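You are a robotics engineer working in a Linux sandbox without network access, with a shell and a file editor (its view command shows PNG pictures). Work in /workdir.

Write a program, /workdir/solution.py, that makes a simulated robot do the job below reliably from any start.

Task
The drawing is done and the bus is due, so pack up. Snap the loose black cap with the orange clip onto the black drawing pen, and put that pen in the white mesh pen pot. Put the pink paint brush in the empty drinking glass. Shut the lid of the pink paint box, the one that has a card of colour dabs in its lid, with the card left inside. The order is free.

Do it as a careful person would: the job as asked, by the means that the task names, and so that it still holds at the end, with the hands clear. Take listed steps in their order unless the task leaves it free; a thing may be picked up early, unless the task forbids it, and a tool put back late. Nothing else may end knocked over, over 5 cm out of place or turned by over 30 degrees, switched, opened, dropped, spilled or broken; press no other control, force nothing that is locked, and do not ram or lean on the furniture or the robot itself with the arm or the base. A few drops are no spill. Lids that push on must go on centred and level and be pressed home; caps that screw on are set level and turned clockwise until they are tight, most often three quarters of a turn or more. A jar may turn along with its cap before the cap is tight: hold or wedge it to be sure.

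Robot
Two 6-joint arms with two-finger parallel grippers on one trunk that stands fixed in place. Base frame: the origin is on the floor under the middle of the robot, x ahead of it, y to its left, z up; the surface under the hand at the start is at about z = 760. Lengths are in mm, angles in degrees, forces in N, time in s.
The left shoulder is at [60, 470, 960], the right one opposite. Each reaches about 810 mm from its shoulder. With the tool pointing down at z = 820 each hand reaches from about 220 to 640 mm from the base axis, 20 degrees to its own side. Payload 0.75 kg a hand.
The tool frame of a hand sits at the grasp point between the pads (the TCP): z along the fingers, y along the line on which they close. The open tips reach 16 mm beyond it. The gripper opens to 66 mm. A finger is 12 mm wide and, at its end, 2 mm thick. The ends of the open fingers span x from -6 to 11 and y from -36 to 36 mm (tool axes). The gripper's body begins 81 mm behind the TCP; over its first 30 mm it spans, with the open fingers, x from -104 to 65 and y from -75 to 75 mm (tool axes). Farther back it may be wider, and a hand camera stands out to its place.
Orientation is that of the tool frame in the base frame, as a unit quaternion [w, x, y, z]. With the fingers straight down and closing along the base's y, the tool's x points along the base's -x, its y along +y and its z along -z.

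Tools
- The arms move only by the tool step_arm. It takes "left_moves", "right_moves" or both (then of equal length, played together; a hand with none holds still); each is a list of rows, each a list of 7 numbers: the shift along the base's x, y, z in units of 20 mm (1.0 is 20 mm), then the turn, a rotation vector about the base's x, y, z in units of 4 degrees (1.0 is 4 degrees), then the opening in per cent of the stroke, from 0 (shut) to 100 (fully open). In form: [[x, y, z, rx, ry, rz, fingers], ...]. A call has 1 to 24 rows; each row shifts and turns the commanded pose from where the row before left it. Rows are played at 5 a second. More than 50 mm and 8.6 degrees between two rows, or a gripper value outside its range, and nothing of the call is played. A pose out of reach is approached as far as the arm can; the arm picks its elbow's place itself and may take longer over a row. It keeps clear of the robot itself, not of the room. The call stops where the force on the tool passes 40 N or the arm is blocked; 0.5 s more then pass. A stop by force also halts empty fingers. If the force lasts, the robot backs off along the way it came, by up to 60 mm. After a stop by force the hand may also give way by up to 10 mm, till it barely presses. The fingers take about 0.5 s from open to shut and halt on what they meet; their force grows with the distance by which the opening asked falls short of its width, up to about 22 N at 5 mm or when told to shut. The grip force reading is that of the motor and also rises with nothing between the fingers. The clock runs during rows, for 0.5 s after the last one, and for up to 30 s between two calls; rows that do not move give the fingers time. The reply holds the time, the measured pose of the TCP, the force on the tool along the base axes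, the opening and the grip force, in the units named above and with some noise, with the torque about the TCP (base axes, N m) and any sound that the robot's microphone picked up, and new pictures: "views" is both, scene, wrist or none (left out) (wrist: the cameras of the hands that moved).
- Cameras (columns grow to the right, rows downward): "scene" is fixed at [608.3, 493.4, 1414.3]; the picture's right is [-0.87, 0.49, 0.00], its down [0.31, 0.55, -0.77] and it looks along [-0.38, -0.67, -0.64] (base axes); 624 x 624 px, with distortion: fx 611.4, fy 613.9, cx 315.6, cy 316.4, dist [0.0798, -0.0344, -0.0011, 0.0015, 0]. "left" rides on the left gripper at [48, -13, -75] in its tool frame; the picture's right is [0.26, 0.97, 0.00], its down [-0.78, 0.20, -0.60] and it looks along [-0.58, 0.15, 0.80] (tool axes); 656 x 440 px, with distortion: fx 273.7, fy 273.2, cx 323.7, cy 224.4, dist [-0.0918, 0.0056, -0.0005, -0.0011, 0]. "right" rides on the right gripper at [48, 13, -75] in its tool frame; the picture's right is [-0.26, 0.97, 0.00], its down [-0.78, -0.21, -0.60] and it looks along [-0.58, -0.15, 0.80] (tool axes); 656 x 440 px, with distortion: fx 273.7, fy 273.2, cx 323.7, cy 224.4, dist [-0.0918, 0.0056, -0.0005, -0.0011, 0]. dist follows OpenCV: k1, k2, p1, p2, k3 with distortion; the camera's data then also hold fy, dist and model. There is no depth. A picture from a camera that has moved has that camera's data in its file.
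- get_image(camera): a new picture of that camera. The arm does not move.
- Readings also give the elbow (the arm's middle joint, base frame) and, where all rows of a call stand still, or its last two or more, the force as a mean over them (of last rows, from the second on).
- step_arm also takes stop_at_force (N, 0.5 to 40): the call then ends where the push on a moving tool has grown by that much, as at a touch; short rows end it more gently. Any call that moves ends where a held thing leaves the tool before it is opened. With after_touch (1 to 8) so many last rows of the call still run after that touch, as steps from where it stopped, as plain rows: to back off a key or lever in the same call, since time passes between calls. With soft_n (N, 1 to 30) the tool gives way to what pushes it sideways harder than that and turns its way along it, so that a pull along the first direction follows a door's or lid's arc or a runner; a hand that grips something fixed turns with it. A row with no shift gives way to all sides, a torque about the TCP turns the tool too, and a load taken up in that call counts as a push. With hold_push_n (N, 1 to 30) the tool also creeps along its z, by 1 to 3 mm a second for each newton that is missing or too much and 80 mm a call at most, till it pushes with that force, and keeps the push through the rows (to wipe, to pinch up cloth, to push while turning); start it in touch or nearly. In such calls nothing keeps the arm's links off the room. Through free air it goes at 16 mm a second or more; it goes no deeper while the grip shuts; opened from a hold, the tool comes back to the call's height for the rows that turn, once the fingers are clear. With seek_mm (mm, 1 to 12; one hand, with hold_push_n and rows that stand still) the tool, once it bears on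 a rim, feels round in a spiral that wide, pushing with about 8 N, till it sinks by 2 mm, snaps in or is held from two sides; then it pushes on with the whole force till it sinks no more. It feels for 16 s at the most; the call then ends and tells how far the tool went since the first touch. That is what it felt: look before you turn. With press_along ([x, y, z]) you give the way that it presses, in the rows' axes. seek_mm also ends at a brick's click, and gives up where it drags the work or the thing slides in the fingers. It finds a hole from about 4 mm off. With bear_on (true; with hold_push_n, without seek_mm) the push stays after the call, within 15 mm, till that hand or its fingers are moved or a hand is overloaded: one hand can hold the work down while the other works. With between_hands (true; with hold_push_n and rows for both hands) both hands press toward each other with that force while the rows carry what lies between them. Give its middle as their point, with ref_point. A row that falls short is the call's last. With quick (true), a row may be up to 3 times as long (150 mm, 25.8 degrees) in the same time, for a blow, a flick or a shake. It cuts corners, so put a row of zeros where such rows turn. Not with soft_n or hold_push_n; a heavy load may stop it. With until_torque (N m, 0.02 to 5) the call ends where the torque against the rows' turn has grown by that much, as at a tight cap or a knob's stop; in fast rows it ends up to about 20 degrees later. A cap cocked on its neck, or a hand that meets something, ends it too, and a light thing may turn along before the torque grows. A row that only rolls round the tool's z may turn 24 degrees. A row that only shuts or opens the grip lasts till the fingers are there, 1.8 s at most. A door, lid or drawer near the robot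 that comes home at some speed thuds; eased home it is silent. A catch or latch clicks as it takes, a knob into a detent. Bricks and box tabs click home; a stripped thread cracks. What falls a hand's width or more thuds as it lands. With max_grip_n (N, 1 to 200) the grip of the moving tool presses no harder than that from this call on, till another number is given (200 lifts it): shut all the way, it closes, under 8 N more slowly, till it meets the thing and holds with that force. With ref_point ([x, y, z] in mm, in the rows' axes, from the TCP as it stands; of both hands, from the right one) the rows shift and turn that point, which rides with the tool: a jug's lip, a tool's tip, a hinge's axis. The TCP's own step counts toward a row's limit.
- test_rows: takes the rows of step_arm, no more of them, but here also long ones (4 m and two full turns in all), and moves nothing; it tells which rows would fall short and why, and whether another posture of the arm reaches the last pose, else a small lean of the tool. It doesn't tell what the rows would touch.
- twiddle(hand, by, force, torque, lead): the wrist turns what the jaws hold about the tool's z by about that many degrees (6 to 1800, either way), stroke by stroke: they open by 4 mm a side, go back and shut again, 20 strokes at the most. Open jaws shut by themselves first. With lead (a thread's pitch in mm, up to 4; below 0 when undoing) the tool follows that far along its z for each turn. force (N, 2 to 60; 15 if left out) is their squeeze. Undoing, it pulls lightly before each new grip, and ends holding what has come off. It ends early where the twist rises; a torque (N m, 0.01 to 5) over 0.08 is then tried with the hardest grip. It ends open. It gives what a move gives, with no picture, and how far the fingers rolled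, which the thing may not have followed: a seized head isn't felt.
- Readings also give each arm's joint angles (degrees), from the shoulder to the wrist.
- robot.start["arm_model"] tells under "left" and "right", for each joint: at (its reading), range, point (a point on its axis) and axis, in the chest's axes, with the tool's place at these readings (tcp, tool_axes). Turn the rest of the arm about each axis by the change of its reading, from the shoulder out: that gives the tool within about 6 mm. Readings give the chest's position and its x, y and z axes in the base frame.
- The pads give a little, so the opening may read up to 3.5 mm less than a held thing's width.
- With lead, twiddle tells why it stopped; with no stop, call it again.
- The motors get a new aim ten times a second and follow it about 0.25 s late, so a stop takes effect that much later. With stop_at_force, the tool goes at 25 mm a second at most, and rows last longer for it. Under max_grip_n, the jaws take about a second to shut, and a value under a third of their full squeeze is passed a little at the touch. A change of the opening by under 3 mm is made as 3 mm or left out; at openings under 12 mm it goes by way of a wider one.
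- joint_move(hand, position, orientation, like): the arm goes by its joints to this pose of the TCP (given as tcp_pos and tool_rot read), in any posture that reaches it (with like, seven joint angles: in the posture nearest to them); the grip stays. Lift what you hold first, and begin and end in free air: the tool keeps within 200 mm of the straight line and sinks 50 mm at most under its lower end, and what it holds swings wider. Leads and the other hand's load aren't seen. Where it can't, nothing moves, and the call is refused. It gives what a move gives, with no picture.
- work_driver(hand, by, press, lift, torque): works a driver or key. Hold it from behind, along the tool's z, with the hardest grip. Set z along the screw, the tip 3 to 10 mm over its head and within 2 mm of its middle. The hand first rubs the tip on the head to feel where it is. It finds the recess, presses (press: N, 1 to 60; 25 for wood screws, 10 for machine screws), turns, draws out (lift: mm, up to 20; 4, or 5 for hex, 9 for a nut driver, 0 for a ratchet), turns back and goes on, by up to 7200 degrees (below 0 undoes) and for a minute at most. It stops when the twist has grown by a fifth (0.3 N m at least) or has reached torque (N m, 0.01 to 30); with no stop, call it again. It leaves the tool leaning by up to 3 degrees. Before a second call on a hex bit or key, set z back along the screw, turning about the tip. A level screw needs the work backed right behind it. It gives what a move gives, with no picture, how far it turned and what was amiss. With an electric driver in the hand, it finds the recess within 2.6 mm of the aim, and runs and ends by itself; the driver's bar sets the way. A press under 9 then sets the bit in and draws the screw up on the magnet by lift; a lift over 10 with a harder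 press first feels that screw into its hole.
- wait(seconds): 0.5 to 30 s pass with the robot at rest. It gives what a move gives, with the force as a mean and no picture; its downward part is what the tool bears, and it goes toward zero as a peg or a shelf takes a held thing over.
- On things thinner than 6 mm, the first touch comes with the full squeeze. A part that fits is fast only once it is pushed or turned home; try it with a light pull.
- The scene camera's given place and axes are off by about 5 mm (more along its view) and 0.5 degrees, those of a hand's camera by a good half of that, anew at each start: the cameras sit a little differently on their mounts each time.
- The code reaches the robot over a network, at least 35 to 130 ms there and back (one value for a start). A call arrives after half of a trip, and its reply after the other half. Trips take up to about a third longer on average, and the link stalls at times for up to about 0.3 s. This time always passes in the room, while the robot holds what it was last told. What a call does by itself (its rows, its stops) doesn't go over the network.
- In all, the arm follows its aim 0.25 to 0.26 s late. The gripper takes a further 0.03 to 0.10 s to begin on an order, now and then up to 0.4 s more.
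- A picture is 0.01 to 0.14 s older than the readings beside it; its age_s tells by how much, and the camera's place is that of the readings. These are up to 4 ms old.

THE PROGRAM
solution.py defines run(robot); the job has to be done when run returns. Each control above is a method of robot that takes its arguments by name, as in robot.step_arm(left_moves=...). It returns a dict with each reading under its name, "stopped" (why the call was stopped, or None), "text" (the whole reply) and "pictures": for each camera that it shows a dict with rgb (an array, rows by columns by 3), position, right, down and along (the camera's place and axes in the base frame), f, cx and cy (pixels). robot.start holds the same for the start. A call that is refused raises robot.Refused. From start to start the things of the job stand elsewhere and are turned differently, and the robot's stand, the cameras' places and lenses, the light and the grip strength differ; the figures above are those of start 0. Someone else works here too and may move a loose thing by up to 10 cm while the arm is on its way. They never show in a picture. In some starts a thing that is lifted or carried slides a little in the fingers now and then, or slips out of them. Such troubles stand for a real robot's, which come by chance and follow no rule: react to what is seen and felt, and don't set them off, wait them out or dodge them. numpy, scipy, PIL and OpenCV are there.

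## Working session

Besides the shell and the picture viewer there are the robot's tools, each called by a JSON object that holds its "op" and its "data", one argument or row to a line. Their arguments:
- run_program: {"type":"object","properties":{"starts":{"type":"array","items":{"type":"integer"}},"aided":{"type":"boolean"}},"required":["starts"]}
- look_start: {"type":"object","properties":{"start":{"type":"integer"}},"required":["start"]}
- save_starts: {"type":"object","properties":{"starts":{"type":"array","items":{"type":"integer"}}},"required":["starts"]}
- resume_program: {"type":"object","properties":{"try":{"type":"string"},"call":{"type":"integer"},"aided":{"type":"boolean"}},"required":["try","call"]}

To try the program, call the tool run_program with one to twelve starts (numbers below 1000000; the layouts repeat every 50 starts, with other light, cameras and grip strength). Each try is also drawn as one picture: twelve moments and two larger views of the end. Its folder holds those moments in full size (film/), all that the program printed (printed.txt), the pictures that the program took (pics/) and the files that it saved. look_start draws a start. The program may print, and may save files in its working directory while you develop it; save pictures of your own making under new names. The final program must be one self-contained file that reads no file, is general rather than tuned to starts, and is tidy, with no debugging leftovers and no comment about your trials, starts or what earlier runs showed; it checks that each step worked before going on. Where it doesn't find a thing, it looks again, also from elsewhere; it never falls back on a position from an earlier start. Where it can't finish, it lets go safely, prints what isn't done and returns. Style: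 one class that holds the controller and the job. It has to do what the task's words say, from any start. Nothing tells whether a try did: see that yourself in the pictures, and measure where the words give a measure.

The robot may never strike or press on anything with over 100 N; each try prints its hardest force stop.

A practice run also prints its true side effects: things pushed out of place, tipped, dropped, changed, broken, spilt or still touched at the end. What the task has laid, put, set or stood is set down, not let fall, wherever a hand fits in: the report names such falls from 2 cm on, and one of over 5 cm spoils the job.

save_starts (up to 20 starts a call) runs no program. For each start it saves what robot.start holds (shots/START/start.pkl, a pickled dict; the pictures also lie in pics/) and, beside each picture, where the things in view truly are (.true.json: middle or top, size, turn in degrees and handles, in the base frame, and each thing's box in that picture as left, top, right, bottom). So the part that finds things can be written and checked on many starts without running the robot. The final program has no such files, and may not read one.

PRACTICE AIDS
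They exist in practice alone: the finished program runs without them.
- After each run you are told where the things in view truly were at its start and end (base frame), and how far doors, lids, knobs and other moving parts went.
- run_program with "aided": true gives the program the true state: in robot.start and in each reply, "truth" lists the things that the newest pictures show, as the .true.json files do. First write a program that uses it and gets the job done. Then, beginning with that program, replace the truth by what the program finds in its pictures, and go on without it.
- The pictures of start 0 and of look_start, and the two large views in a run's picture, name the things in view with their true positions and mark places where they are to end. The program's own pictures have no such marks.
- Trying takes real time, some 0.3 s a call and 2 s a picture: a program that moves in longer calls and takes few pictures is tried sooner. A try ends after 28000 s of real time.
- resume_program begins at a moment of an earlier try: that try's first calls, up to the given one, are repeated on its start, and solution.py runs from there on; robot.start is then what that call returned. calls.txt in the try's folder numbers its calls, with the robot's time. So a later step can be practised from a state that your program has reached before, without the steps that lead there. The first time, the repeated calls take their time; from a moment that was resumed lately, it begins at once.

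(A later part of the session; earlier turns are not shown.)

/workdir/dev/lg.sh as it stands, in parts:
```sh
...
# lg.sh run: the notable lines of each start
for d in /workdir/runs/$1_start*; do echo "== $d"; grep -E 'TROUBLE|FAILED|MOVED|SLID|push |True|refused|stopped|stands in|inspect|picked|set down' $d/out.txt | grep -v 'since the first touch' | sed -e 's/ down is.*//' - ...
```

{"op": "run_program", "data": {
  "starts": [3,4,6,8,9,10,11,12,14,15],
  "aided": true
}}

```text
start 3: the program ran to its end; ended at 1389 s after 635 calls; force stops 0; side effects: none; picture: runs/033_start3/film.png
truly, at the start (base frame, mm): black drawing pen middle [480.0, -103.0, 765.0], turned 0.0 degrees; pen pot middle [560.0, -130.0, 809.0], turned -90.0 degrees; round paint brush middle [339.0, -243.0, 763.0], turned 72.0 degrees; drinking glass middle [449.0, -241.0, 813.0], turned -38.0 degrees; new paint box lid middle [489.0, 80.0, 836.0], turned to 112.7 degrees (shut 0.0, open 185.0); new olive paint pan middle [375.0, 74.0, 775.0], turned -90.0 degrees; new umber paint pan middle [375.0, 92.0, 775.0], turned -90.0 degrees; new sepia paint pan middle [375.0, 55.0, 775.0], turned -90.0 degrees; new sap green paint pan middle [375.0, 111.0, 775.0], turned -90.0 degrees; new slate paint pan middle [375.0, 37.0, 775.0], turned -90.0 degrees; new sienna paint pan middle [375.0, 130.0, 775.0], turned -90.0 degrees; new black paint pan middle [375.0, 18.0, 775.0], turned -90.0 degrees; new turquoise paint pan middle [396.0, 74.0, 775.0], turned -90.0 degrees; new indigo paint pan middle [396.0, 92.0, 775.0], turned -90.0 degrees; colour swatch card middle [487.0, 80.0, 834.0], turned -90.0 degrees; new mint green paint pan middle [396.0, 55.0, 775.0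], turned -90.0 degrees
truly, at the end (base frame, mm): black drawing pen middle [579.0, -132.0, 832.0], turned 104.0 degrees; pen pot middle [560.0, -130.0, 809.0], turned -90.0 degrees; round paint brush middle [451.0, -220.0, 852.0], turned 78.0 degrees; drinking glass middle [449.0, -241.0, 813.0], turned -38.0 degrees; new paint box lid middle [394.0, 88.0, 788.0], turned to -0.0 degrees (shut 0.0, open 185.0); glass water jug middle [459.0, 447.0, 873.0], turned -90.0 degrees; desk lamp plug middle [390.0, -410.0, 772.0], turned -90.0 degrees; desk lamp cord middle [340.0, -532.0, 767.0]; new paint box middle [394.0, 88.0, 771.0], turned -90.0 degrees
truly, parts that move: new paint box lid turns from 0 (shut) to 185 (open) degrees: 112.7 at the start, -0 to 112.7 on the way, -0 at the end; desk lamp switch slides from 0 (shut) to 2 (open) mm: -0 at the start, -0 to -0 on the way, -0 at the end; pocket journal cover turns from 0 (shut) to 180 (open) degrees: 180 at the start, 180 to 180 on the way, 180 at the end; top sketchbook page turns from 0 (shut) to 178 (open) degrees: -0 at the start, -0 to -0 on the way, -0 at the end; used paint box lid turns from 0 (shut) to 185 (open) degrees: 183.2 at the start, 183.2 to 184.4 on the way, 184.4 at the end
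Trouble: the cap did not snap on
Trouble: the cap did not snap on
Trouble: the cap did not snap on

start 4: the program ran to its end; ended at 679 s after 319 calls; force stops 0; side effects: none; picture: runs/033_start4/film.png
truly, at the start (base frame, mm): black drawing pen middle [480.0, -53.0, 765.0], turned 0.0 degrees; pen pot middle [560.0, -80.0, 809.0], turned -90.0 degrees; round paint brush middle [324.0, -149.0, 763.0], turned 103.0 degrees; drinking glass middle [507.0, -198.0, 813.0], turned -49.0 degrees; new paint box lid middle [489.0, 130.0, 836.0], turned to 112.7 degrees (shut 0.0, open 185.0); colour swatch card middle [487.0, 130.0, 834.0], turned -90.0 degrees; new umber paint pan middle [375.0, 142.0, 775.0], turned -90.0 degrees; new olive paint pan middle [375.0, 124.0, 775.0], turned -90.0 degrees; new sap green paint pan middle [375.0, 161.0, 775.0], turned -90.0 degrees; new sepia paint pan middle [375.0, 105.0, 775.0], turned -90.0 degrees; new sienna paint pan middle [375.0, 180.0, 775.0], turned -90.0 degrees; new indigo paint pan middle [396.0, 142.0, 775.0], turned -90.0 degrees; new turquoise paint pan middle [396.0, 124.0, 775.0], turned -90.0 degrees; new slate paint pan middle [375.0, 87.0, 775.0], turned -90.0 degrees; new sky blue paint pan middle [396.0, 161.0, 775.0], turned -90.0 degrees; new mint green paint pan middle [396.0, 105.0, 775.0], turned -90.0 degrees
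truly, at the end (base frame, mm): black drawing pen middle [540.0, -80.0, 833.0], turned -52.0 degrees; pen pot middle [560.0, -80.0, 809.0], turned -90.0 degrees; round paint brush middle [525.0, -209.0, 852.0], turned -40.0 degrees; drinking glass middle [507.0, -198.0, 813.0], turned -49.0 degrees; new paint box lid middle [399.0, 171.0, 788.0], turned to -0.0 degrees (shut 0.0, open 185.0); rosemary sprig middle [438.0, 494.0, 884.0], turned -91.0 degrees; rosemary sprig middle [441.0, 465.0, 879.0], turned -85.0 degrees; rosemary sprig middle [458.0, 461.0, 833.0], turned -90.0 degrees; desk lamp plug middle [390.0, -360.0, 772.0], turned -90.0 degrees; glass water jug middle [459.0, 497.0, 873.0], turned -90.0 degrees; desk lamp cord middle [340.0, -481.0, 767.0]; new paint box middle [399.0, 171.0, 771.0], turned -83.0 degrees
truly, parts that move: new paint box lid turns from 0 (shut) to 185 (open) degrees: 112.7 at the start, -0 to 112.7 on the way, -0 at the end; desk lamp switch slides from 0 (shut) to 2 (open) mm: -0 at the start, -0 to -0 on the way, -0 at the end; pocket journal cover turns from 0 (shut) to 180 (open) degrees: 180 at the start, 180 to 180 on the way, 180 at the end; top sketchbook page turns from 0 (shut) to 178 (open) degrees: -0 at the start, -0 to -0 on the way, -0 at the end; used paint box lid turns from 0 (shut) to 185 (open) degrees: 183.2 at the start, 183.2 to 183.2 on the way, 183.2 at the end

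start 6: the program ran to its end; ended at 663 s after 323 calls; force stops 0; side effects: none; picture: runs/033_start6/film.png
truly, at the start (base frame, mm): black drawing pen middle [480.0, -53.0, 765.0], turned 0.0 degrees; pen pot middle [560.0, -80.0, 809.0], turned -90.0 degrees; round paint brush middle [444.0, -224.0, 763.0], turned 72.0 degrees; drinking glass middle [530.0, -250.0, 813.0], turned -90.0 degrees; new paint box lid middle [489.0, 130.0, 836.0], turned to 112.7 degrees (shut 0.0, open 185.0); colour swatch card middle [487.0, 130.0, 834.0], turned -90.0 degrees; new umber paint pan middle [375.0, 142.0, 775.0], turned -90.0 degrees; new sap green paint pan middle [375.0, 161.0, 775.0], turned -90.0 degrees; new olive paint pan middle [375.0, 124.0, 775.0], turned -90.0 degrees; new sienna paint pan middle [375.0, 180.0, 775.0], turned -90.0 degrees; new sepia paint pan middle [375.0, 105.0, 775.0], turned -90.0 degrees; new indigo paint pan middle [396.0, 142.0, 775.0], turned -90.0 degrees; new sky blue paint pan middle [396.0, 161.0, 775.0], turned -90.0 degrees; new turquoise paint pan middle [396.0, 124.0, 775.0], turned -90.0 degrees; new teal paint pan middle [396.0, 180.0, 775.0], turned -90.0 degrees; new slate paint pan middle [375.0, 87.0, 775.0], turned -90.0 degrees
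truly, at the end (base frame, mm): black drawing pen middle [579.0, -87.0, 833.0], turned -65.0 degrees; pen pot middle [560.0, -80.0, 809.0], turned -90.0 degrees; round paint brush middle [536.0, -230.0, 852.0], turned 73.0 degrees; drinking glass middle [530.0, -250.0, 813.0], turned -90.0 degrees; new paint box lid middle [398.0, 132.0, 788.0], turned to -0.0 degrees (shut 0.0, open 185.0); rosemary sprig middle [438.0, 494.0, 884.0], turned -91.0 degrees; rosemary sprig middle [441.0, 465.0, 879.0], turned -85.0 degrees; desk lamp plug middle [390.0, -360.0, 772.0], turned -90.0 degrees; glass water jug middle [459.0, 497.0, 873.0], turned -90.0 degrees; desk lamp cord middle [340.0, -481.0, 767.0]; new paint box middle [398.0, 131.0, 771.0], turned -90.0 degrees
truly, parts that move: new paint box lid turns from 0 (shut) to 185 (open) degrees: 112.7 at the start, -0 to 112.7 on the way, -0 at the end; desk lamp switch slides from 0 (shut) to 2 (open) mm: -0 at the start, -0 to -0 on the way, -0 at the end; pocket journal cover turns from 0 (shut) to 180 (open) degrees: 180 at the start, 180 to 180 on the way, 180 at the end; top sketchbook page turns from 0 (shut) to 178 (open) degrees: -0 at the start, -0 to -0 on the way, -0 at the end; used paint box lid turns from 0 (shut) to 185 (open) degrees: 183.2 at the start, 183.2 to 183.2 on the way, 183.2 at the end

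start 8: the program ran to its end; ended at 808 s after 382 calls; force stops 0; side effects: none; picture: runs/033_start8/film.png
truly, at the start (base frame, mm): black drawing pen middle [480.0, -103.0, 765.0], turned 0.0 degrees; pen pot middle [560.0, -130.0, 809.0], turned -90.0 degrees; round paint brush middle [368.0, -185.0, 763.0], turned -104.0 degrees; drinking glass middle [484.0, -346.0, 813.0], turned -163.0 degrees; new paint box lid middle [489.0, 80.0, 836.0], turned to 112.7 degrees (shut 0.0, open 185.0); new olive paint pan middle [375.0, 74.0, 775.0], turned -90.0 degrees; new sepia paint pan middle [375.0, 55.0, 775.0], turned -90.0 degrees; new umber paint pan middle [375.0, 92.0, 775.0], turned -90.0 degrees; new slate paint pan middle [375.0, 37.0, 775.0], turned -90.0 degrees; new sap green paint pan middle [375.0, 111.0, 775.0], turned -90.0 degrees; new black paint pan middle [375.0, 18.0, 775.0], turned -90.0 degrees; new sienna paint pan middle [375.0, 130.0, 775.0], turned -90.0 degrees; new turquoise paint pan middle [396.0, 74.0, 775.0], turned -90.0 degrees; colour swatch card middle [487.0, 80.0, 834.0], turned -90.0 degrees; new mint green paint pan middle [396.0, 55.0, 775.0], turned -90.0 degrees; new indigo paint pan middle [396.0, 92.0, 775.0], turned -90.0 degrees
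truly, at the end (base frame, mm): black drawing pen middle [578.0, -138.0, 833.0], turned -158.0 degrees; pen pot middle [560.0, -130.0, 809.0], turned -90.0 degrees; round paint brush middle [502.0, -357.0, 852.0], turned -36.0 degrees; drinking glass middle [484.0, -346.0, 813.0], turned -163.0 degrees; new paint box lid middle [397.0, 82.0, 788.0], turned to -0.0 degrees (shut 0.0, open 185.0); glass water jug middle [459.0, 447.0, 873.0], turned -90.0 degrees; desk lamp plug middle [390.0, -410.0, 772.0], turned -90.0 degrees; desk lamp cord middle [340.0, -531.0, 767.0]; new paint box middle [398.0, 82.0, 771.0], turned -90.0 degrees
truly, parts that move: new paint box lid turns from 0 (shut) to 185 (open) degrees: 112.7 at the start, -0 to 112.7 on the way, -0 at the end; desk lamp switch slides from 0 (shut) to 2 (open) mm: -0 at the start, -0 to -0 on the way, -0 at the end; pocket journal cover turns from 0 (shut) to 180 (open) degrees: 180 at the start, 180 to 180 on the way, 180 at the end; top sketchbook page turns from 0 (shut) to 178 (open) degrees: -0 at the start, -0 to -0 on the way, -0 at the end; used paint box lid turns from 0 (shut) to 185 (open) degrees: 183.2 at the start, 183.2 to 183.2 on the way, 183.2 at the end
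Trouble: the cap did not snap on

start 9: the program ran to its end; ended at 854 s after 381 calls; force stops 0; side effects: none; picture: runs/033_start9/film.png
truly, at the start (base frame, mm): black drawing pen middle [480.0, -53.0, 765.0], turned 0.0 degrees; pen pot middle [540.0, -189.0, 809.0], turned -12.0 degrees; round paint brush middle [371.0, -96.0, 763.0], turned 94.0 degrees; drinking glass middle [478.0, -312.0, 813.0], turned 98.0 degrees; new paint box lid middle [489.0, 130.0, 836.0], turned to 112.7 degrees (shut 0.0, open 185.0); new black paint pan middle [375.0, 68.0, 775.0], turned -90.0 degrees; new slate paint pan middle [375.0, 87.0, 775.0], turned -90.0 degrees; new sepia paint pan middle [375.0, 105.0, 775.0], turned -90.0 degrees; black pen cap middle [390.0, 29.0, 778.0], turned -90.0 degrees; new olive paint pan middle [375.0, 124.0, 775.0], turned -90.0 degrees; new deep green paint pan middle [396.0, 68.0, 775.0], turned -90.0 degrees; new cobalt paint pan middle [396.0, 87.0, 775.0], turned -90.0 degrees; new umber paint pan middle [375.0, 142.0, 775.0], turned -90.0 degrees; new mint green paint pan middle [396.0, 105.0, 775.0], turned -90.0 degrees; new turquoise paint pan middle [396.0, 124.0, 775.0], turned -90.0 degrees; colour swatch card middle [487.0, 130.0, 834.0], turned -90.0 degrees
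truly, at the end (base frame, mm): black drawing pen middle [533.0, -172.0, 832.0], turned -46.0 degrees; pen pot middle [540.0, -189.0, 809.0], turned -12.0 degrees; round paint brush middle [499.0, -309.0, 852.0], turned 9.0 degrees; drinking glass middle [478.0, -312.0, 813.0], turned 98.0 degrees; new paint box lid middle [397.0, 132.0, 788.0], turned to -0.0 degrees (shut 0.0, open 185.0); desk lamp plug middle [390.0, -360.0, 772.0], turned -90.0 degrees; glass water jug middle [459.0, 497.0, 873.0], turned -90.0 degrees; desk lamp cord middle [340.0, -481.0, 767.0]; new paint box middle [398.0, 132.0, 771.0], turned -91.0 degrees
truly, parts that move: new paint box lid turns from 0 (shut) to 185 (open) degrees: 112.7 at the start, -0 to 112.7 on the way, -0 at the end; desk lamp switch slides from 0 (shut) to 2 (open) mm: -0 at the start, -0 to -0 on the way, -0 at the end; pocket journal cover turns from 0 (shut) to 180 (open) degrees: 180 at the start, 180 to 180 on the way, 180 at the end; used paint box lid turns from 0 (shut) to 185 (open) degrees: 183.2 at the start, 183.2 to 183.2 on the way, 183.2 at the end; top sketchbook page turns from 0 (shut) to 178 (open) degrees: -0 at the start, -0 to -0 on the way, -0 at the end
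Trouble: the cap did not snap on

start 10: the program ran to its end; ended at 757 s after 350 calls; force stops 0; side effects: none; picture: runs/033_start10/film.png
truly, at the start (base frame, mm): black drawing pen middle [480.0, 47.0, 765.0], turned 0.0 degrees; pen pot middle [560.0, 20.0, 809.0], turned -90.0 degrees; round paint brush middle [351.0, -83.0, 763.0], turned 44.0 degrees; drinking glass middle [508.0, -116.0, 813.0], turned 79.0 degrees; new paint box lid middle [489.0, 230.0, 836.0], turned to 112.7 degrees (shut 0.0, open 185.0); colour swatch card middle [487.0, 230.0, 834.0], turned -90.0 degrees; new sepia paint pan middle [375.0, 205.0, 775.0], turned -90.0 degrees; new olive paint pan middle [375.0, 224.0, 775.0], turned -90.0 degrees; new slate paint pan middle [375.0, 187.0, 775.0], turned -90.0 degrees; new umber paint pan middle [375.0, 242.0, 775.0], turned -90.0 degrees; new mint green paint pan middle [396.0, 205.0, 775.0], turned -90.0 degrees; new turquoise paint pan middle [396.0, 224.0, 775.0], turned -90.0 degrees; new cobalt paint pan middle [396.0, 187.0, 775.0], turned -90.0 degrees; new indigo paint pan middle [396.0, 242.0, 775.0], turned -90.0 degrees; new black paint pan middle [375.0, 168.0, 775.0], turned -90.0 degrees; new sap green paint pan middle [375.0, 261.0, 775.0], turned -90.0 degrees
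truly, at the end (base frame, mm): black drawing pen middle [554.0, 30.0, 823.0], turned 85.0 degrees; pen pot middle [560.0, 20.0, 809.0], turned -90.0 degrees; round paint brush middle [518.0, -98.0, 852.0], turned 57.0 degrees; drinking glass middle [508.0, -116.0, 813.0], turned 79.0 degrees; new paint box lid middle [398.0, 231.0, 788.0], turned to -0.0 degrees (shut 0.0, open 185.0); desk lamp cord middle [340.0, -381.0, 767.0]; desk lamp plug middle [390.0, -260.0, 772.0], turned -90.0 degrees; new paint box middle [399.0, 231.0, 771.0], turned -90.0 degrees; rosemary sprig middle [438.0, 594.0, 884.0], turned -91.0 degrees; rosemary sprig middle [441.0, 565.0, 879.0], turned -85.0 degrees; glass water jug middle [459.0, 597.0, 873.0], turned -90.0 degrees; desk lamp middle [479.0, -590.0, 988.0], turned 110.0 degrees; desk lamp switch middle [396.0, -571.0, 782.0], slid to -0.0 (shut 0.0, open 2.0)
truly, parts that move: new paint box lid turns from 0 (shut) to 185 (open) degrees: 112.7 at the start, -0 to 112.7 on the way, -0 at the end; pocket journal cover turns from 0 (shut) to 180 (open) degrees: 180 at the start, 180 to 180 on the way, 180 at the end; used paint box lid turns from 0 (shut) to 185 (open) degrees: 183.2 at the start, 183.2 to 183.2 on the way, 183.2 at the end; top sketchbook page turns from 0 (shut) to 178 (open) degrees: -0 at the start, -0 to -0 on the way, -0 at the end; desk lamp switch slides from 0 (shut) to 2 (open) mm: -0 at the start, -0 to -0 on the way, -0 at the end
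Trouble: the cap did not snap on

start 11: the program ran to its end; ended at 693 s after 318 calls; force stops 0; side effects: none; picture: runs/033_start11/film.png
truly, at the start (base frame, mm): black drawing pen middle [530.0, -103.0, 765.0], turned 0.0 degrees; pen pot middle [610.0, -130.0, 809.0], turned -90.0 degrees; round paint brush middle [365.0, -155.0, 763.0], turned 101.0 degrees; drinking glass middle [582.0, -226.0, 813.0], turned 2.0 degrees; new paint box lid middle [539.0, 80.0, 836.0], turned to 112.7 degrees (shut 0.0, open 185.0); black pen cap middle [440.0, -21.0, 778.0], turned -90.0 degrees; new umber paint pan middle [425.0, 92.0, 775.0], turned -90.0 degrees; new olive paint pan middle [425.0, 74.0, 775.0], turned -90.0 degrees; new sap green paint pan middle [425.0, 111.0, 775.0], turned -90.0 degrees; new sepia paint pan middle [425.0, 55.0, 775.0], turned -90.0 degrees; new black paint pan middle [425.0, 18.0, 775.0], turned -90.0 degrees; new sienna paint pan middle [425.0, 130.0, 775.0], turned -90.0 degrees; new slate paint pan middle [425.0, 37.0, 775.0], turned -90.0 degrees; new indigo paint pan middle [446.0, 92.0, 775.0], turned -90.0 degrees; new turquoise paint pan middle [446.0, 74.0, 775.0], turned -90.0 degrees; new sky blue paint pan middle [446.0, 111.0, 775.0], turned -90.0 degrees
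truly, at the end (base frame, mm): black drawing pen middle [592.0, -128.0, 832.0], turned -112.0 degrees; pen pot middle [610.0, -130.0, 809.0], turned -90.0 degrees; round paint brush middle [601.0, -216.0, 851.0], turned 28.0 degrees; drinking glass middle [582.0, -226.0, 813.0], turned 2.0 degrees; new paint box lid middle [446.0, 81.0, 788.0], turned to -0.0 degrees (shut 0.0, open 185.0); glass water jug middle [509.0, 447.0, 873.0], turned -90.0 degrees; desk lamp plug middle [440.0, -410.0, 772.0], turned -90.0 degrees; desk lamp cord middle [390.0, -531.0, 767.0]
truly, parts that move: new paint box lid turns from 0 (shut) to 185 (open) degrees: 112.7 at the start, -0 to 112.7 on the way, -0 at the end; desk lamp switch slides from 0 (shut) to 2 (open) mm: -0 at the start, -0 to -0 on the way, -0 at the end; pocket journal cover turns from 0 (shut) to 180 (open) degrees: 180 at the start, 180 to 180 on the way, 180 at the end; top sketchbook page turns from 0 (shut) to 178 (open) degrees: -0 at the start, -0 to -0 on the way, -0 at the end; used paint box lid turns from 0 (shut) to 185 (open) degrees: 183.2 at the start, 183.2 to 183.2 on the way, 183.2 at the end

start 12: the program ran to its end; ended at 650 s after 317 calls; force stops 0; side effects: none; picture: runs/033_start12/film.png
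truly, at the start (base frame, mm): black drawing pen middle [480.0, -53.0, 765.0], turned 0.0 degrees; pen pot middle [560.0, -80.0, 809.0], turned -90.0 degrees; round paint brush middle [374.0, -180.0, 763.0], turned -82.0 degrees; drinking glass middle [464.0, -205.0, 813.0], turned 79.0 degrees; new paint box lid middle [489.0, 130.0, 836.0], turned to 112.7 degrees (shut 0.0, open 185.0); colour swatch card middle [487.0, 130.0, 834.0], turned -90.0 degrees; new umber paint pan middle [375.0, 142.0, 775.0], turned -90.0 degrees; new olive paint pan middle [375.0, 124.0, 775.0], turned -90.0 degrees; new sap green paint pan middle [375.0, 161.0, 775.0], turned -90.0 degrees; new sepia paint pan middle [375.0, 105.0, 775.0], turned -90.0 degrees; new sienna paint pan middle [375.0, 180.0, 775.0], turned -90.0 degrees; new indigo paint pan middle [396.0, 142.0, 775.0], turned -90.0 degrees; new turquoise paint pan middle [396.0, 124.0, 775.0], turned -90.0 degrees; new slate paint pan middle [375.0, 87.0, 775.0], turned -90.0 degrees; new sky blue paint pan middle [396.0, 161.0, 775.0], turned -90.0 degrees; new mint green paint pan middle [396.0, 105.0, 775.0], turned -90.0 degrees
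truly, at the end (base frame, mm): black drawing pen middle [578.0, -82.0, 832.0], turned 43.0 degrees; pen pot middle [560.0, -80.0, 809.0], turned -90.0 degrees; round paint brush middle [444.0, -196.0, 852.0], turned 149.0 degrees; drinking glass middle [464.0, -205.0, 813.0], turned 79.0 degrees; new paint box lid middle [399.0, 130.0, 788.0], turned to -0.0 degrees (shut 0.0, open 185.0); rosemary sprig middle [438.0, 494.0, 884.0], turned -91.0 degrees; rosemary sprig middle [441.0, 465.0, 879.0], turned -85.0 degrees; desk lamp plug middle [390.0, -360.0, 772.0], turned -90.0 degrees; glass water jug middle [459.0, 497.0, 873.0], turned -90.0 degrees; desk lamp cord middle [340.0, -481.0, 767.0]; new paint box middle [400.0, 130.0, 771.0], turned -90.0 degrees
truly, parts that move: new paint box lid turns from 0 (shut) to 185 (open) degrees: 112.7 at the start, -0 to 112.7 on the way, -0 at the end; pocket journal cover turns from 0 (shut) to 180 (open) degrees: 180 at the start, 180 to 180 on the way, 180 at the end; top sketchbook page turns from 0 (shut) to 178 (open) degrees: -0 at the start, -0 to -0 on the way, -0 at the end; used paint box lid turns from 0 (shut) to 185 (open) degrees: 183.2 at the start, 183.2 to 183.2 on the way, 183.2 at the end

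start 14: the program ran to its end; ended at 934 s after 444 calls; force stops 0; side effects: none; picture: runs/033_start14/film.png
truly, at the start (base frame, mm): black drawing pen middle [480.0, -53.0, 765.0], turned 0.0 degrees; pen pot middle [560.0, -80.0, 809.0], turned -90.0 degrees; round paint brush middle [378.0, -101.0, 763.0], turned 144.0 degrees; drinking glass middle [388.0, -241.0, 813.0], turned 53.0 degrees; new paint box lid middle [489.0, 130.0, 836.0], turned to 112.7 degrees (shut 0.0, open 185.0); colour swatch card middle [487.0, 130.0, 834.0], turned -90.0 degrees; new sap green paint pan middle [375.0, 161.0, 775.0], turned -90.0 degrees; new sienna paint pan middle [375.0, 180.0, 775.0], turned -90.0 degrees; new umber paint pan middle [375.0, 142.0, 775.0], turned -90.0 degrees; new olive paint pan middle [375.0, 124.0, 775.0], turned -90.0 degrees; new sky blue paint pan middle [396.0, 161.0, 775.0], turned -90.0 degrees; new teal paint pan middle [396.0, 180.0, 775.0], turned -90.0 degrees; new sepia paint pan middle [375.0, 105.0, 775.0], turned -90.0 degrees; new indigo paint pan middle [396.0, 142.0, 775.0], turned -90.0 degrees; new turquoise paint pan middle [396.0, 124.0, 775.0], turned -90.0 degrees; new slate paint pan middle [375.0, 87.0, 775.0], turned -90.0 degrees
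truly, at the end (base frame, mm): black drawing pen middle [556.0, -80.0, 820.0], turned 114.0 degrees; pen pot middle [560.0, -80.0, 809.0], turned -90.0 degrees; round paint brush middle [390.0, -262.0, 852.0], turned -80.0 degrees; drinking glass middle [388.0, -241.0, 813.0], turned 53.0 degrees; new paint box lid middle [397.0, 132.0, 788.0], turned to -0.0 degrees (shut 0.0, open 185.0); desk lamp plug middle [390.0, -360.0, 772.0], turned -90.0 degrees; desk lamp cord middle [340.0, -481.0, 767.0]; new paint box middle [397.0, 132.0, 771.0], turned -90.0 degrees
truly, parts that move: new paint box lid turns from 0 (shut) to 185 (open) degrees: 112.7 at the start, -0 to 112.7 on the way, -0 at the end; desk lamp switch slides from 0 (shut) to 2 (open) mm: -0 at the start, -0 to -0 on the way, -0 at the end; pocket journal cover turns from 0 (shut) to 180 (open) degrees: 180 at the start, 180 to 180 on the way, 180 at the end; top sketchbook page turns from 0 (shut) to 178 (open) degrees: -0 at the start, -0 to -0 on the way, -0 at the end; used paint box lid turns from 0 (shut) to 185 (open) degrees: 183.2 at the start, 183.2 to 183.2 on the way, 183.2 at the end
Trouble: the cap did not snap on
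Trouble: the cap did not snap on

start 15: the program ran to its end; ended at 702 s after 331 calls; force stops 0; side effects: none; picture: runs/033_start15/film.png
truly, at the start (base frame, mm): black drawing pen middle [480.0, -53.0, 765.0], turned 0.0 degrees; pen pot middle [560.0, -80.0, 809.0], turned -90.0 degrees; round paint brush middle [436.0, -101.0, 763.0], turned -99.0 degrees; drinking glass middle [496.0, -272.0, 813.0], turned 140.0 degrees; new paint box lid middle [489.0, 130.0, 836.0], turned to 112.7 degrees (shut 0.0, open 185.0); colour swatch card middle [487.0, 130.0, 834.0], turned -90.0 degrees; new olive paint pan middle [375.0, 124.0, 775.0], turned -90.0 degrees; new umber paint pan middle [375.0, 142.0, 775.0], turned -90.0 degrees; new sepia paint pan middle [375.0, 105.0, 775.0], turned -90.0 degrees; new sap green paint pan middle [375.0, 161.0, 775.0], turned -90.0 degrees; new slate paint pan middle [375.0, 87.0, 775.0], turned -90.0 degrees; new turquoise paint pan middle [396.0, 124.0, 775.0], turned -90.0 degrees; new indigo paint pan middle [396.0, 142.0, 775.0], turned -90.0 degrees; new mint green paint pan middle [396.0, 105.0, 775.0], turned -90.0 degrees; new sienna paint pan middle [375.0, 180.0, 775.0], turned -90.0 degrees; new sky blue paint pan middle [396.0, 161.0, 775.0], turned -90.0 degrees
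truly, at the end (base frame, mm): black drawing pen middle [578.0, -81.0, 832.0], turned -111.0 degrees; pen pot middle [560.0, -80.0, 809.0], turned -90.0 degrees; round paint brush middle [578.0, -249.0, 852.0], turned 98.0 degrees; drinking glass middle [581.0, -270.0, 813.0], turned 143.0 degrees; new paint box lid middle [398.0, 131.0, 788.0], turned to -0.0 degrees (shut 0.0, open 185.0); rosemary sprig middle [438.0, 494.0, 884.0], turned -91.0 degrees; rosemary sprig middle [441.0, 465.0, 879.0], turned -85.0 degrees; desk lamp plug middle [390.0, -360.0, 772.0], turned -90.0 degrees; glass water jug middle [459.0, 497.0, 873.0], turned -90.0 degrees; desk lamp cord middle [340.0, -481.0, 767.0]; new paint box middle [399.0, 131.0, 771.0], turned -90.0 degrees
truly, parts that move: new paint box lid turns from 0 (shut) to 185 (open) degrees: 112.7 at the start, -0 to 112.7 on the way, -0 at the end; desk lamp switch slides from 0 (shut) to 2 (open) mm: -0 at the start, -0 to -0 on the way, -0 at the end; pocket journal cover turns from 0 (shut) to 180 (open) degrees: 180 at the start, 180 to 180 on the way, 180 at the end; top sketchbook page turns from 0 (shut) to 178 (open) degrees: -0 at the start, -0 to -0 on the way, -0 at the end; used paint box lid turns from 0 (shut) to 185 (open) degrees: 183.2 at the start, 183.2 to 183.2 on the way, 183.2 at the end
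```

```bash
cd /workdir
for s in 3 4 8 9 10 14; do echo "== $s"; grep -E 'TROUBLE|FAILED|MOVED|push |refused|stopped|inspect pen|picked|meeting|DONE cap|DONE shut' runs/033_start$s/out.txt | grep -v 'since the first touch' | sed -e 's/| was along/| was/' -e 's/| now along/| now/' -e 's/array//' | awk '/DONE cap_pen/{print; f=1} !f{print} f&&/MOVED (box|pot|glass)/{print}' | cut -c1-170; done
```

```text
== 3
114 t210 DONE shut_lid
147 t271   picked along 57.9 off 5.3 slant 88.1 width 8.2
157 t293   picked along 25.0 off -2.2 slant 163.7 width 11.2
157 t293   meeting (85, ([404.,  31., 843., -99., 180.,  45., -92.]))
168 t337   inspect pen 11.5 3 | was 57.9 off 5.3 slant 88.1 err [-1.7 -0.7  1.5] tilt 0/2 | now 57.1 off 8.2 slant 87.1 err [0.7 1.1 0.8] tilt 1/2
177 t354     push 12 4 [2.  0.4 9.6]
178 t358     push 12 6 [1.7 1.4 9.8]
179 t364     push 12 8 [1.2 2.1 9.9]
189 t390 TROUBLE cap_pen : Trouble('the cap did not snap on')
253 t511   picked along 23.3 off 0.6 slant 150.3 width 11.2
253 t511   meeting (89, ([404., -34., 838., 133., 180., -78., -84.]))
264 t554   inspect pen 10.5 3 | was 57.1 off 8.2 slant 87.1 err [-0.3 -0.8  0.5] tilt 0/7 | now 55.8 off 10.8 slant 80.9 err [2.6 1.  0.5] tilt 6/7
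274 t573     push 12 4 [ 0.8  1.8 10.6]
275 t580     push 12 6 [ 0.7  2.9 10.5]
276 t584     push 12 8 [ 0.4  3.4 10.1]
286 t610 TROUBLE cap_pen : Trouble('the cap did not snap on')
351 t730   picked along 23.6 off -1.2 slant 149.5 width 10.9
351 t730   meeting (91, ([425., -34., 824., 112., 180., -96., -90.]))
363 t777   inspect pen 9.1 3 | was 55.8 off 10.8 slant 80.9 err [-3.1 -2.4  0.9] tilt 0/22 | now 48.4 off 12.3 slant 57.6 err [ 2.6  0.6 -0.4] tilt 23/22
368 t793     push 12 4 [ 2.4 -1.1 26.5]
369 t796     push 13 None [ 1.6 -0.2 26.4]
370 t798     push 17 None [ 1.3 -0.3 26.8]
371 t801     push 22 None [ 1.9  0.1 26.6]
  [call 372 t 803.7 ] stopped in row 10 (right hand): the held thing left the tool; the commanded pose is now the measured one
382 t832 TROUBLE cap_pen : Trouble('the cap did not snap on')
428 t935     ~ MOVED box [-5.  7.  0.] to [394.0, 88.0, 788.0] None
428 t935   picked along 102.1 off 6.2 slant -95.2 width 8.2
428 t935   meeting (93, ([417., -59., 815.,  90., 138., 180., 112.]))
438 t970   inspect pen 9.9 3 | was 102.1 off 6.2 slant -95.2 err [0.8 5.4 3.4] tilt 42/49 | now 106.8 off 7.7 slant -101.8 err [ 0.8 -1.8  1.7] tilt 48/49
463 t1020   picked along 23.9 off -0.6 slant 147.2 width 10.9
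463 t1020   meeting (93, ([404., -69., 812., -26., 180., 120., -93.]))
474 t1062   inspect pen 2.7 3 | was 54.8 off -0.9 slant 75.2 err [ 0.1 -0.2  5.9] tilt 0/1 | now 46.9 off -0.1 slant 76.9 err [ 0.3 -0.  -1.9] tilt 2/1
480 t1072   inspect pen 6.0 5 | was 46.9 off -0.1 slant 76.9 err [-0.3  0.1 -1.2] tilt 2/1 | now 48.1 off 0.1 slant 76.2 err [ 0.1  0.4 -0.1] tilt 1/1
488 t1092     push 12 4 [ 0.3  0.1 25.8]
489 t1094     push 13 None [ 0.8 -0.3 26.4]
490 t1097     push 17 None [ 0.1 -0.3 27.2]
  [refused joint_move it found no way there; nothing moved ]
  [refused joint_move it found no way there; nothing moved ]
  [refused joint_move it found no way there; nothing moved ]
  [refused joint_move it found no way there; nothing moved ]
495 t1110 DONE cap_pen
== 4
118 t230 DONE shut_lid
153 t295   picked along 52.6 off 7.0 slant 76.4 width 8.3
164 t314   picked along 23.3 off -1.9 slant 164.2 width 10.8
164 t314   meeting (92, ([389.,  11., 811., -63., 179.,  46., -96.]))
176 t365   inspect pen 7.4 3 | was 52.6 off 7.0 slant 76.4 err [-0.3 -4.7  1.8] tilt 1/6 | now 49.8 off 11.2 slant 70.3 err [1.6 0.5 0.3] tilt 6/6
184 t380     push 12 4 [-0.6 -0.3 26.7]
185 t383     push 13 None [-0.7  0.1 27.4]
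186 t385     push 17 None [-1.  -0.6 28. ]
  [refused joint_move it found no way there; nothing moved ]
  [refused joint_move it found no way there; nothing moved ]
  [refused joint_move it found no way there; nothing moved ]
  [refused joint_move it found no way there; nothing moved ]
191 t399 DONE cap_pen
193 t405     ~ MOVED box [-11.  48.   0.] to [399.0, 171.0, 788.0] None
== 8
118 t224 DONE shut_lid
150 t281   picked along 57.7 off 5.6 slant 87.8 width 8.4
161 t301   picked along 23.6 off -0.3 slant 158.9 width 10.7
161 t301   meeting (88, ([393., -61., 831., -82., 172.,  65., -83.]))
172 t344   inspect pen 10.2 3 | was 57.7 off 5.6 slant 87.8 err [-0.5 -1.  -0.3] tilt 8/8 | now 58.5 off 6.7 slant 88.3 err [ 0.4 -0.3  0.4] tilt 8/8
181 t361     push 12 4 [1.7 1.  9.6]
182 t367     push 12 6 [1.9 2.6 9.2]
183 t372     push 12 8 [1.9 2.7 9. ]
194 t398 TROUBLE cap_pen : Trouble('the cap did not snap on')
218 t438   picked along 22.9 off -0.3 slant 150.1 width 10.7
218 t438   meeting (89, ([397., -73., 833., -58., 172.,  53., -88.]))
231 t491   inspect pen 5.5 3 | was 58.5 off 6.7 slant 88.3 err [ 1.  -0.7  0.5] tilt 8/8 | now 59.3 off 6.2 slant 89.0 err [ 0.7 -1.2  1.3] tilt 8/8
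241 t512     push 12 4 [-0.8 -1.1 29.2]
248 t527 DONE cap_pen
== 9
118 t244 DONE shut_lid
156 t319   picked along 53.2 off 5.5 slant 69.0 width 8.3
165 t338   picked along 24.6 off -1.2 slant 165.0 width 10.9
165 t338   meeting (94, ([ 388.,  -10.,  791., -108.,  179.,   31.,  -92.]))
176 t383   inspect pen 6.6 3 | was 53.2 off 5.5 slant 69.0 err [-1.  -2.  -0.2] tilt 1/1 | now 57.5 off 8.9 slant 69.2 err [1.5 0.3 4. ] tilt 1/1
180 t395     push 12 4 [ 2.1  1.6 12.7]
181 t401     push 12 6 [ 2.5  2.4 12.7]
182 t419     push 12 8 [-0.2  2.3 14.6]
193 t445 TROUBLE cap_pen : Trouble('the cap did not snap on')
228 t510   picked along 22.9 off -0.5 slant 153.5 width 10.9
228 t510   meeting (95, ([ 390.,  -17.,  798., -124.,  180.,  -12.,  -91.]))
240 t559   inspect pen 7.5 3 | was 57.5 off 8.9 slant 69.2 err [ 0.  -2.6  3.4] tilt 1/16 | now 52.6 off 10.0 slant 53.8 err [1.4 0.9 1.6] tilt 15/16
248 t577     push 12 4 [-1.3 -0.4 29.6]
255 t590 DONE cap_pen
== 10
117 t229 DONE shut_lid
150 t293   picked along 53.4 off 9.7 slant 65.8 width 8.3
164 t316   picked along 25.2 off 0.2 slant 165.0 width 10.9
164 t316   meeting (94, ([417.,  70., 792., 157., 180., -52., -84.]))
177 t369   inspect pen 5.0 3 | was 53.4 off 9.7 slant 65.8 err [ 0.5 -0.7 -0.4] tilt 0/1 | now 53.5 off 11.6 slant 67.6 err [ 1.9  0.  -0.7] tilt 2/1
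185 t387     push 12 4 [1.8 1.5 8.7]
186 t391     push 12 6 [2.8 2.  8.8]
187 t395     push 12 8 [3.4 3.6 8.3]
197 t425 TROUBLE cap_pen : Trouble('the cap did not snap on')
220 t469   picked along 23.4 off -1.6 slant 150.2 width 10.9
220 t469   meeting (95, ([403.,  30., 792., 143., 180., -72., -92.]))
233 t524   inspect pen 7.7 3 | was 53.5 off 11.6 slant 67.6 err [ 1.5 -0.8 -0.2] tilt 0/1 | now 54.0 off 12.1 slant 68.2 err [ 1.9 -0.6  0.2] tilt 1/1
243 t545     push 12 4 [-0.3 -0.6 27.4]
250 t559 DONE cap_pen
== 14
116 t222 DONE shut_lid
152 t292     ~ MOVED pen [3. 1. 0.] to [483.0, -52.0, 765.0] 90
153 t294   picked along 52.5 off 7.1 slant 75.3 width 8.2
162 t312   picked along 24.3 off -1.2 slant 164.8 width 10.5
162 t312   meeting (92, ([401.,   1., 804., -83., 176.,  58., -92.]))
173 t356   inspect pen 9.2 3 | was 52.5 off 7.1 slant 75.3 err [-1.3 -1.5  1.8] tilt 4/4 | now 53.4 off 12.2 slant 73.9 err [2.8 1.9 2.7] tilt 3/4
181 t371     push 12 4 [ 0.8  1.9 12. ]
182 t376     push 12 6 [ 1.3  2.3 11.5]
183 t381     push 12 8 [ 1.6  2.5 11.1]
193 t409 TROUBLE cap_pen : Trouble('the cap did not snap on')
261 t528     ~ MOVED cap [ 1. -3.  4.] to [358.0, -43.0, 782.0] 0
262 t530   picked along 27.3 off -2.8 slant 158.2 width 10.5
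262 t530   meeting (94, ([ 417.,   -5.,  804., -114.,  180.,   31.,  -90.]))
273 t575   inspect pen 6.8 3 | was 53.4 off 12.2 slant 73.9 err [2.2 1.1 2.5] tilt 0/3 | now 51.7 off 14.2 slant 69.6 err [4.5 2.7 1.9] tilt 4/3
281 t589     push 12 4 [ 1.1  0.7 14.1]
282 t593     push 12 6 [ 1.5  1.2 14.1]
283 t598     push 12 8 [ 1.7  1.3 14. ]
293 t625 TROUBLE cap_pen : Trouble('the cap did not snap on')
326 t686   picked along 22.8 off -1.4 slant 156.1 width 10.9
326 t686   meeting (95, ([ 415.,   -7.,  792., -163.,  180.,  -14.,  -87.]))
337 t727   inspect pen 4.2 3 | was 51.7 off 14.2 slant 69.6 err [5.1 2.6 5.1] tilt 0/1 | now 50.7 off 13.3 slant 70.0 err [4.3 2.1 4.1] tilt 0/1
343 t744     push 12 4 [-0.9 -0.6 32.2]
350 t758 DONE cap_pen
```

```bash
cd /workdir; sed -n '/inspect pen/,/found pot/p' runs/033_start4/out.txt | cut -c1-200; sed -n '176,196p' runs/033_start4/calls.txt | cut -c1-250; ls runs/033_start4/film runs/033_start4/pics | tr '\n' ' ' | cut -c1-1500; echo; sed -n '/^371 /,/^438 /p' runs/033_start3/out.txt | cut -c1-200
```

```text
176 t365   inspect pen 7.4 3 | was along 52.6 off 7.0 slant 76.4 err [-0.3 -4.7  1.8] tilt 1/6 | now along 49.8 off 11.2 slant 70.3 err [1.6 0.5 0.3] tilt 6/6
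  [call 184 t 380.3 ] the left tool went since the first touch: [0.0, -1.3, -7.5] | stopped in row 2 (left hand): it sank and bears again, or is held from two sides; the commanded pose is now the meas
184 t380     push 12 4 [-0.6 -0.3 26.7]
185 t383     push 13 None [-0.7  0.1 27.4]
  [call 186 t 385.4 ] heard: snap
186 t385     push 17 None [-1.  -0.6 28. ]
  [refused joint_move it found no way there; nothing moved ]
  [refused joint_move it found no way there; nothing moved ]
  [refused joint_move it found no way there; nothing moved ]
  [refused joint_move it found no way there; nothing moved ]
191 t399 DONE cap_pen
state saved at call 191 t 399.4
193 t405     ~ MOVED box [-11.  48.   0.] to [399.0, 171.0, 788.0] None
205 t430 found pot 0.45 [-1.1 -0.5] 3 views
176 365.1 s get_image
177 369.8 s step_arm
178 371.3 s step_arm
179 372.1 s step_arm
180 372.8 s step_arm
181 373.6 s step_arm
182 374.3 s step_arm
183 375.9 s step_arm
184 380.3 s step_arm
185 382.9 s step_arm
186 385.4 s step_arm
187 386.5 s step_arm
188 388.5 s step_arm
189 390.2 s joint_move
190 395.7 s step_arm
191 399.4 s step_arm
192 400.8 s joint_move
193 405.3 s step_arm
194 409.0 s step_arm
195 411.4 s step_arm
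196 412.4 s wait
runs/033_start4/film: 00_0s.png 01_25s.png 02_59s.png 03_94s.png 04_129s.png 05_164s.png 06_207s.png 07_262s.png 08_341s.png 09_458s.png 10_564s.png 11_679s.png  runs/033_start4/pics: 000_left.json 000_left.png 000_right.json 000_right.png 000_scene.json 000_scene.png 005_left.json 005_left.png 009_left.json 009_left.png 013_left.json 013_left.png 016_left.json 016_left.png 020_left.json 020_left.png 023_left.json 023_left.png 027_left.json 027_left.png 032_left.json 032_left.png 036_left.json 036_left.png 039_left.json 039_left.png 045_right.json 045_right.png 048_right.json 048_right.png 053_right.json 053_right.png 059_right.json 059_right.png 066_right.json 066_right.png 071_right.json 071_right.png 076_right.json 076_right.png 081_right.json 081_right.png 085_right.json 085_right.png 090_right.json 090_right.png 093_right.json 093_right.png 097_right.json 097_right.png 100_right.json 100_right.png 104_right.json 104_right.png 107_right.json 107_right.png 110_right.json 110_right.png 114_right.json 114_right.png 118_left.json 118_left.png 122_left.json 122_left.png 127_right.json 127_right.png 132_right.json 132_right.png 150_left.json 150_left.png 153_left.json 153_left.png 158_left.json 158_left.png 163_right.json 163_right.png 167_right.json 167_right.png 170_right.json 170_right.png 177_right.json 177_right.png 190_left.json 190_left.png 202_right.json 202_right.png 205_left.json 205_left.png 210_left.json 210_left.png 237_right.json 237_right.png 241_right.json 241_r

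371 t801     push 22 None [ 1.9  0.1 26.6]
  [call 372 t 803.7 ] stopped in row 10 (right hand): the held thing left the tool; the commanded pose is now the measured one
372 t804   set down left cap
379 t827   let go left cap [760.0, 799.0] err [ 0.7  1.4 -1.3] tilt 0/13
382 t832 TROUBLE cap_pen : Trouble('the cap did not snap on')
394 t857     check pot False rrr here 0.34 seen 1.0 around 0.34 seen 1.0
394 t857 found cap 0.31 err [0.3 0.8 0.5] tilt 0/0 3 views
404 t878     check pot False rrr here 0.29 seen 0.5 around 0.28 seen 0.5
417 t912     check pot False lll here 0.26 seen 0.4 around 0.26 seen 0.4
417 t912     check glass False lll here 0.26 seen 0.4 around 0.26 seen 0.4
417 t912 found pen 0.32 err [2.5 0.1 0. ] tilt 90/90 6 views
417 t912   pick pen left [  0.7   0.4   0.3 -18.    0.7] score 17 [  41.   57.   53.   10.   53. -107.]
422 t927   hover moved False 0.12 [-0.3 -3.   0. ]
426 t932     grip left 8.2 tip z 2.4
428 t935     ~ MOVED box [-5.  7.  0.] to [394.0, 88.0, 788.0] None
428 t935   picked along 102.1 off 6.2 slant -95.2 width 8.2
428 t935   meeting (93, array([417., -59., 815.,  90., 138., 180., 112.]))
429 t955     ~ SLID pen left [ 1.8 -0.9  6.6] down is [0.8 0.  0.6]
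438 t970   inspect pen 9.9 3 | was along 102.1 off 6.2 slant -95.2 err [0.8 5.4 3.4] tilt 42/49 | now along 106.8 off 7.7 slant -101.8 err [ 0.8 -1.8  1.7] tilt 48/49
```

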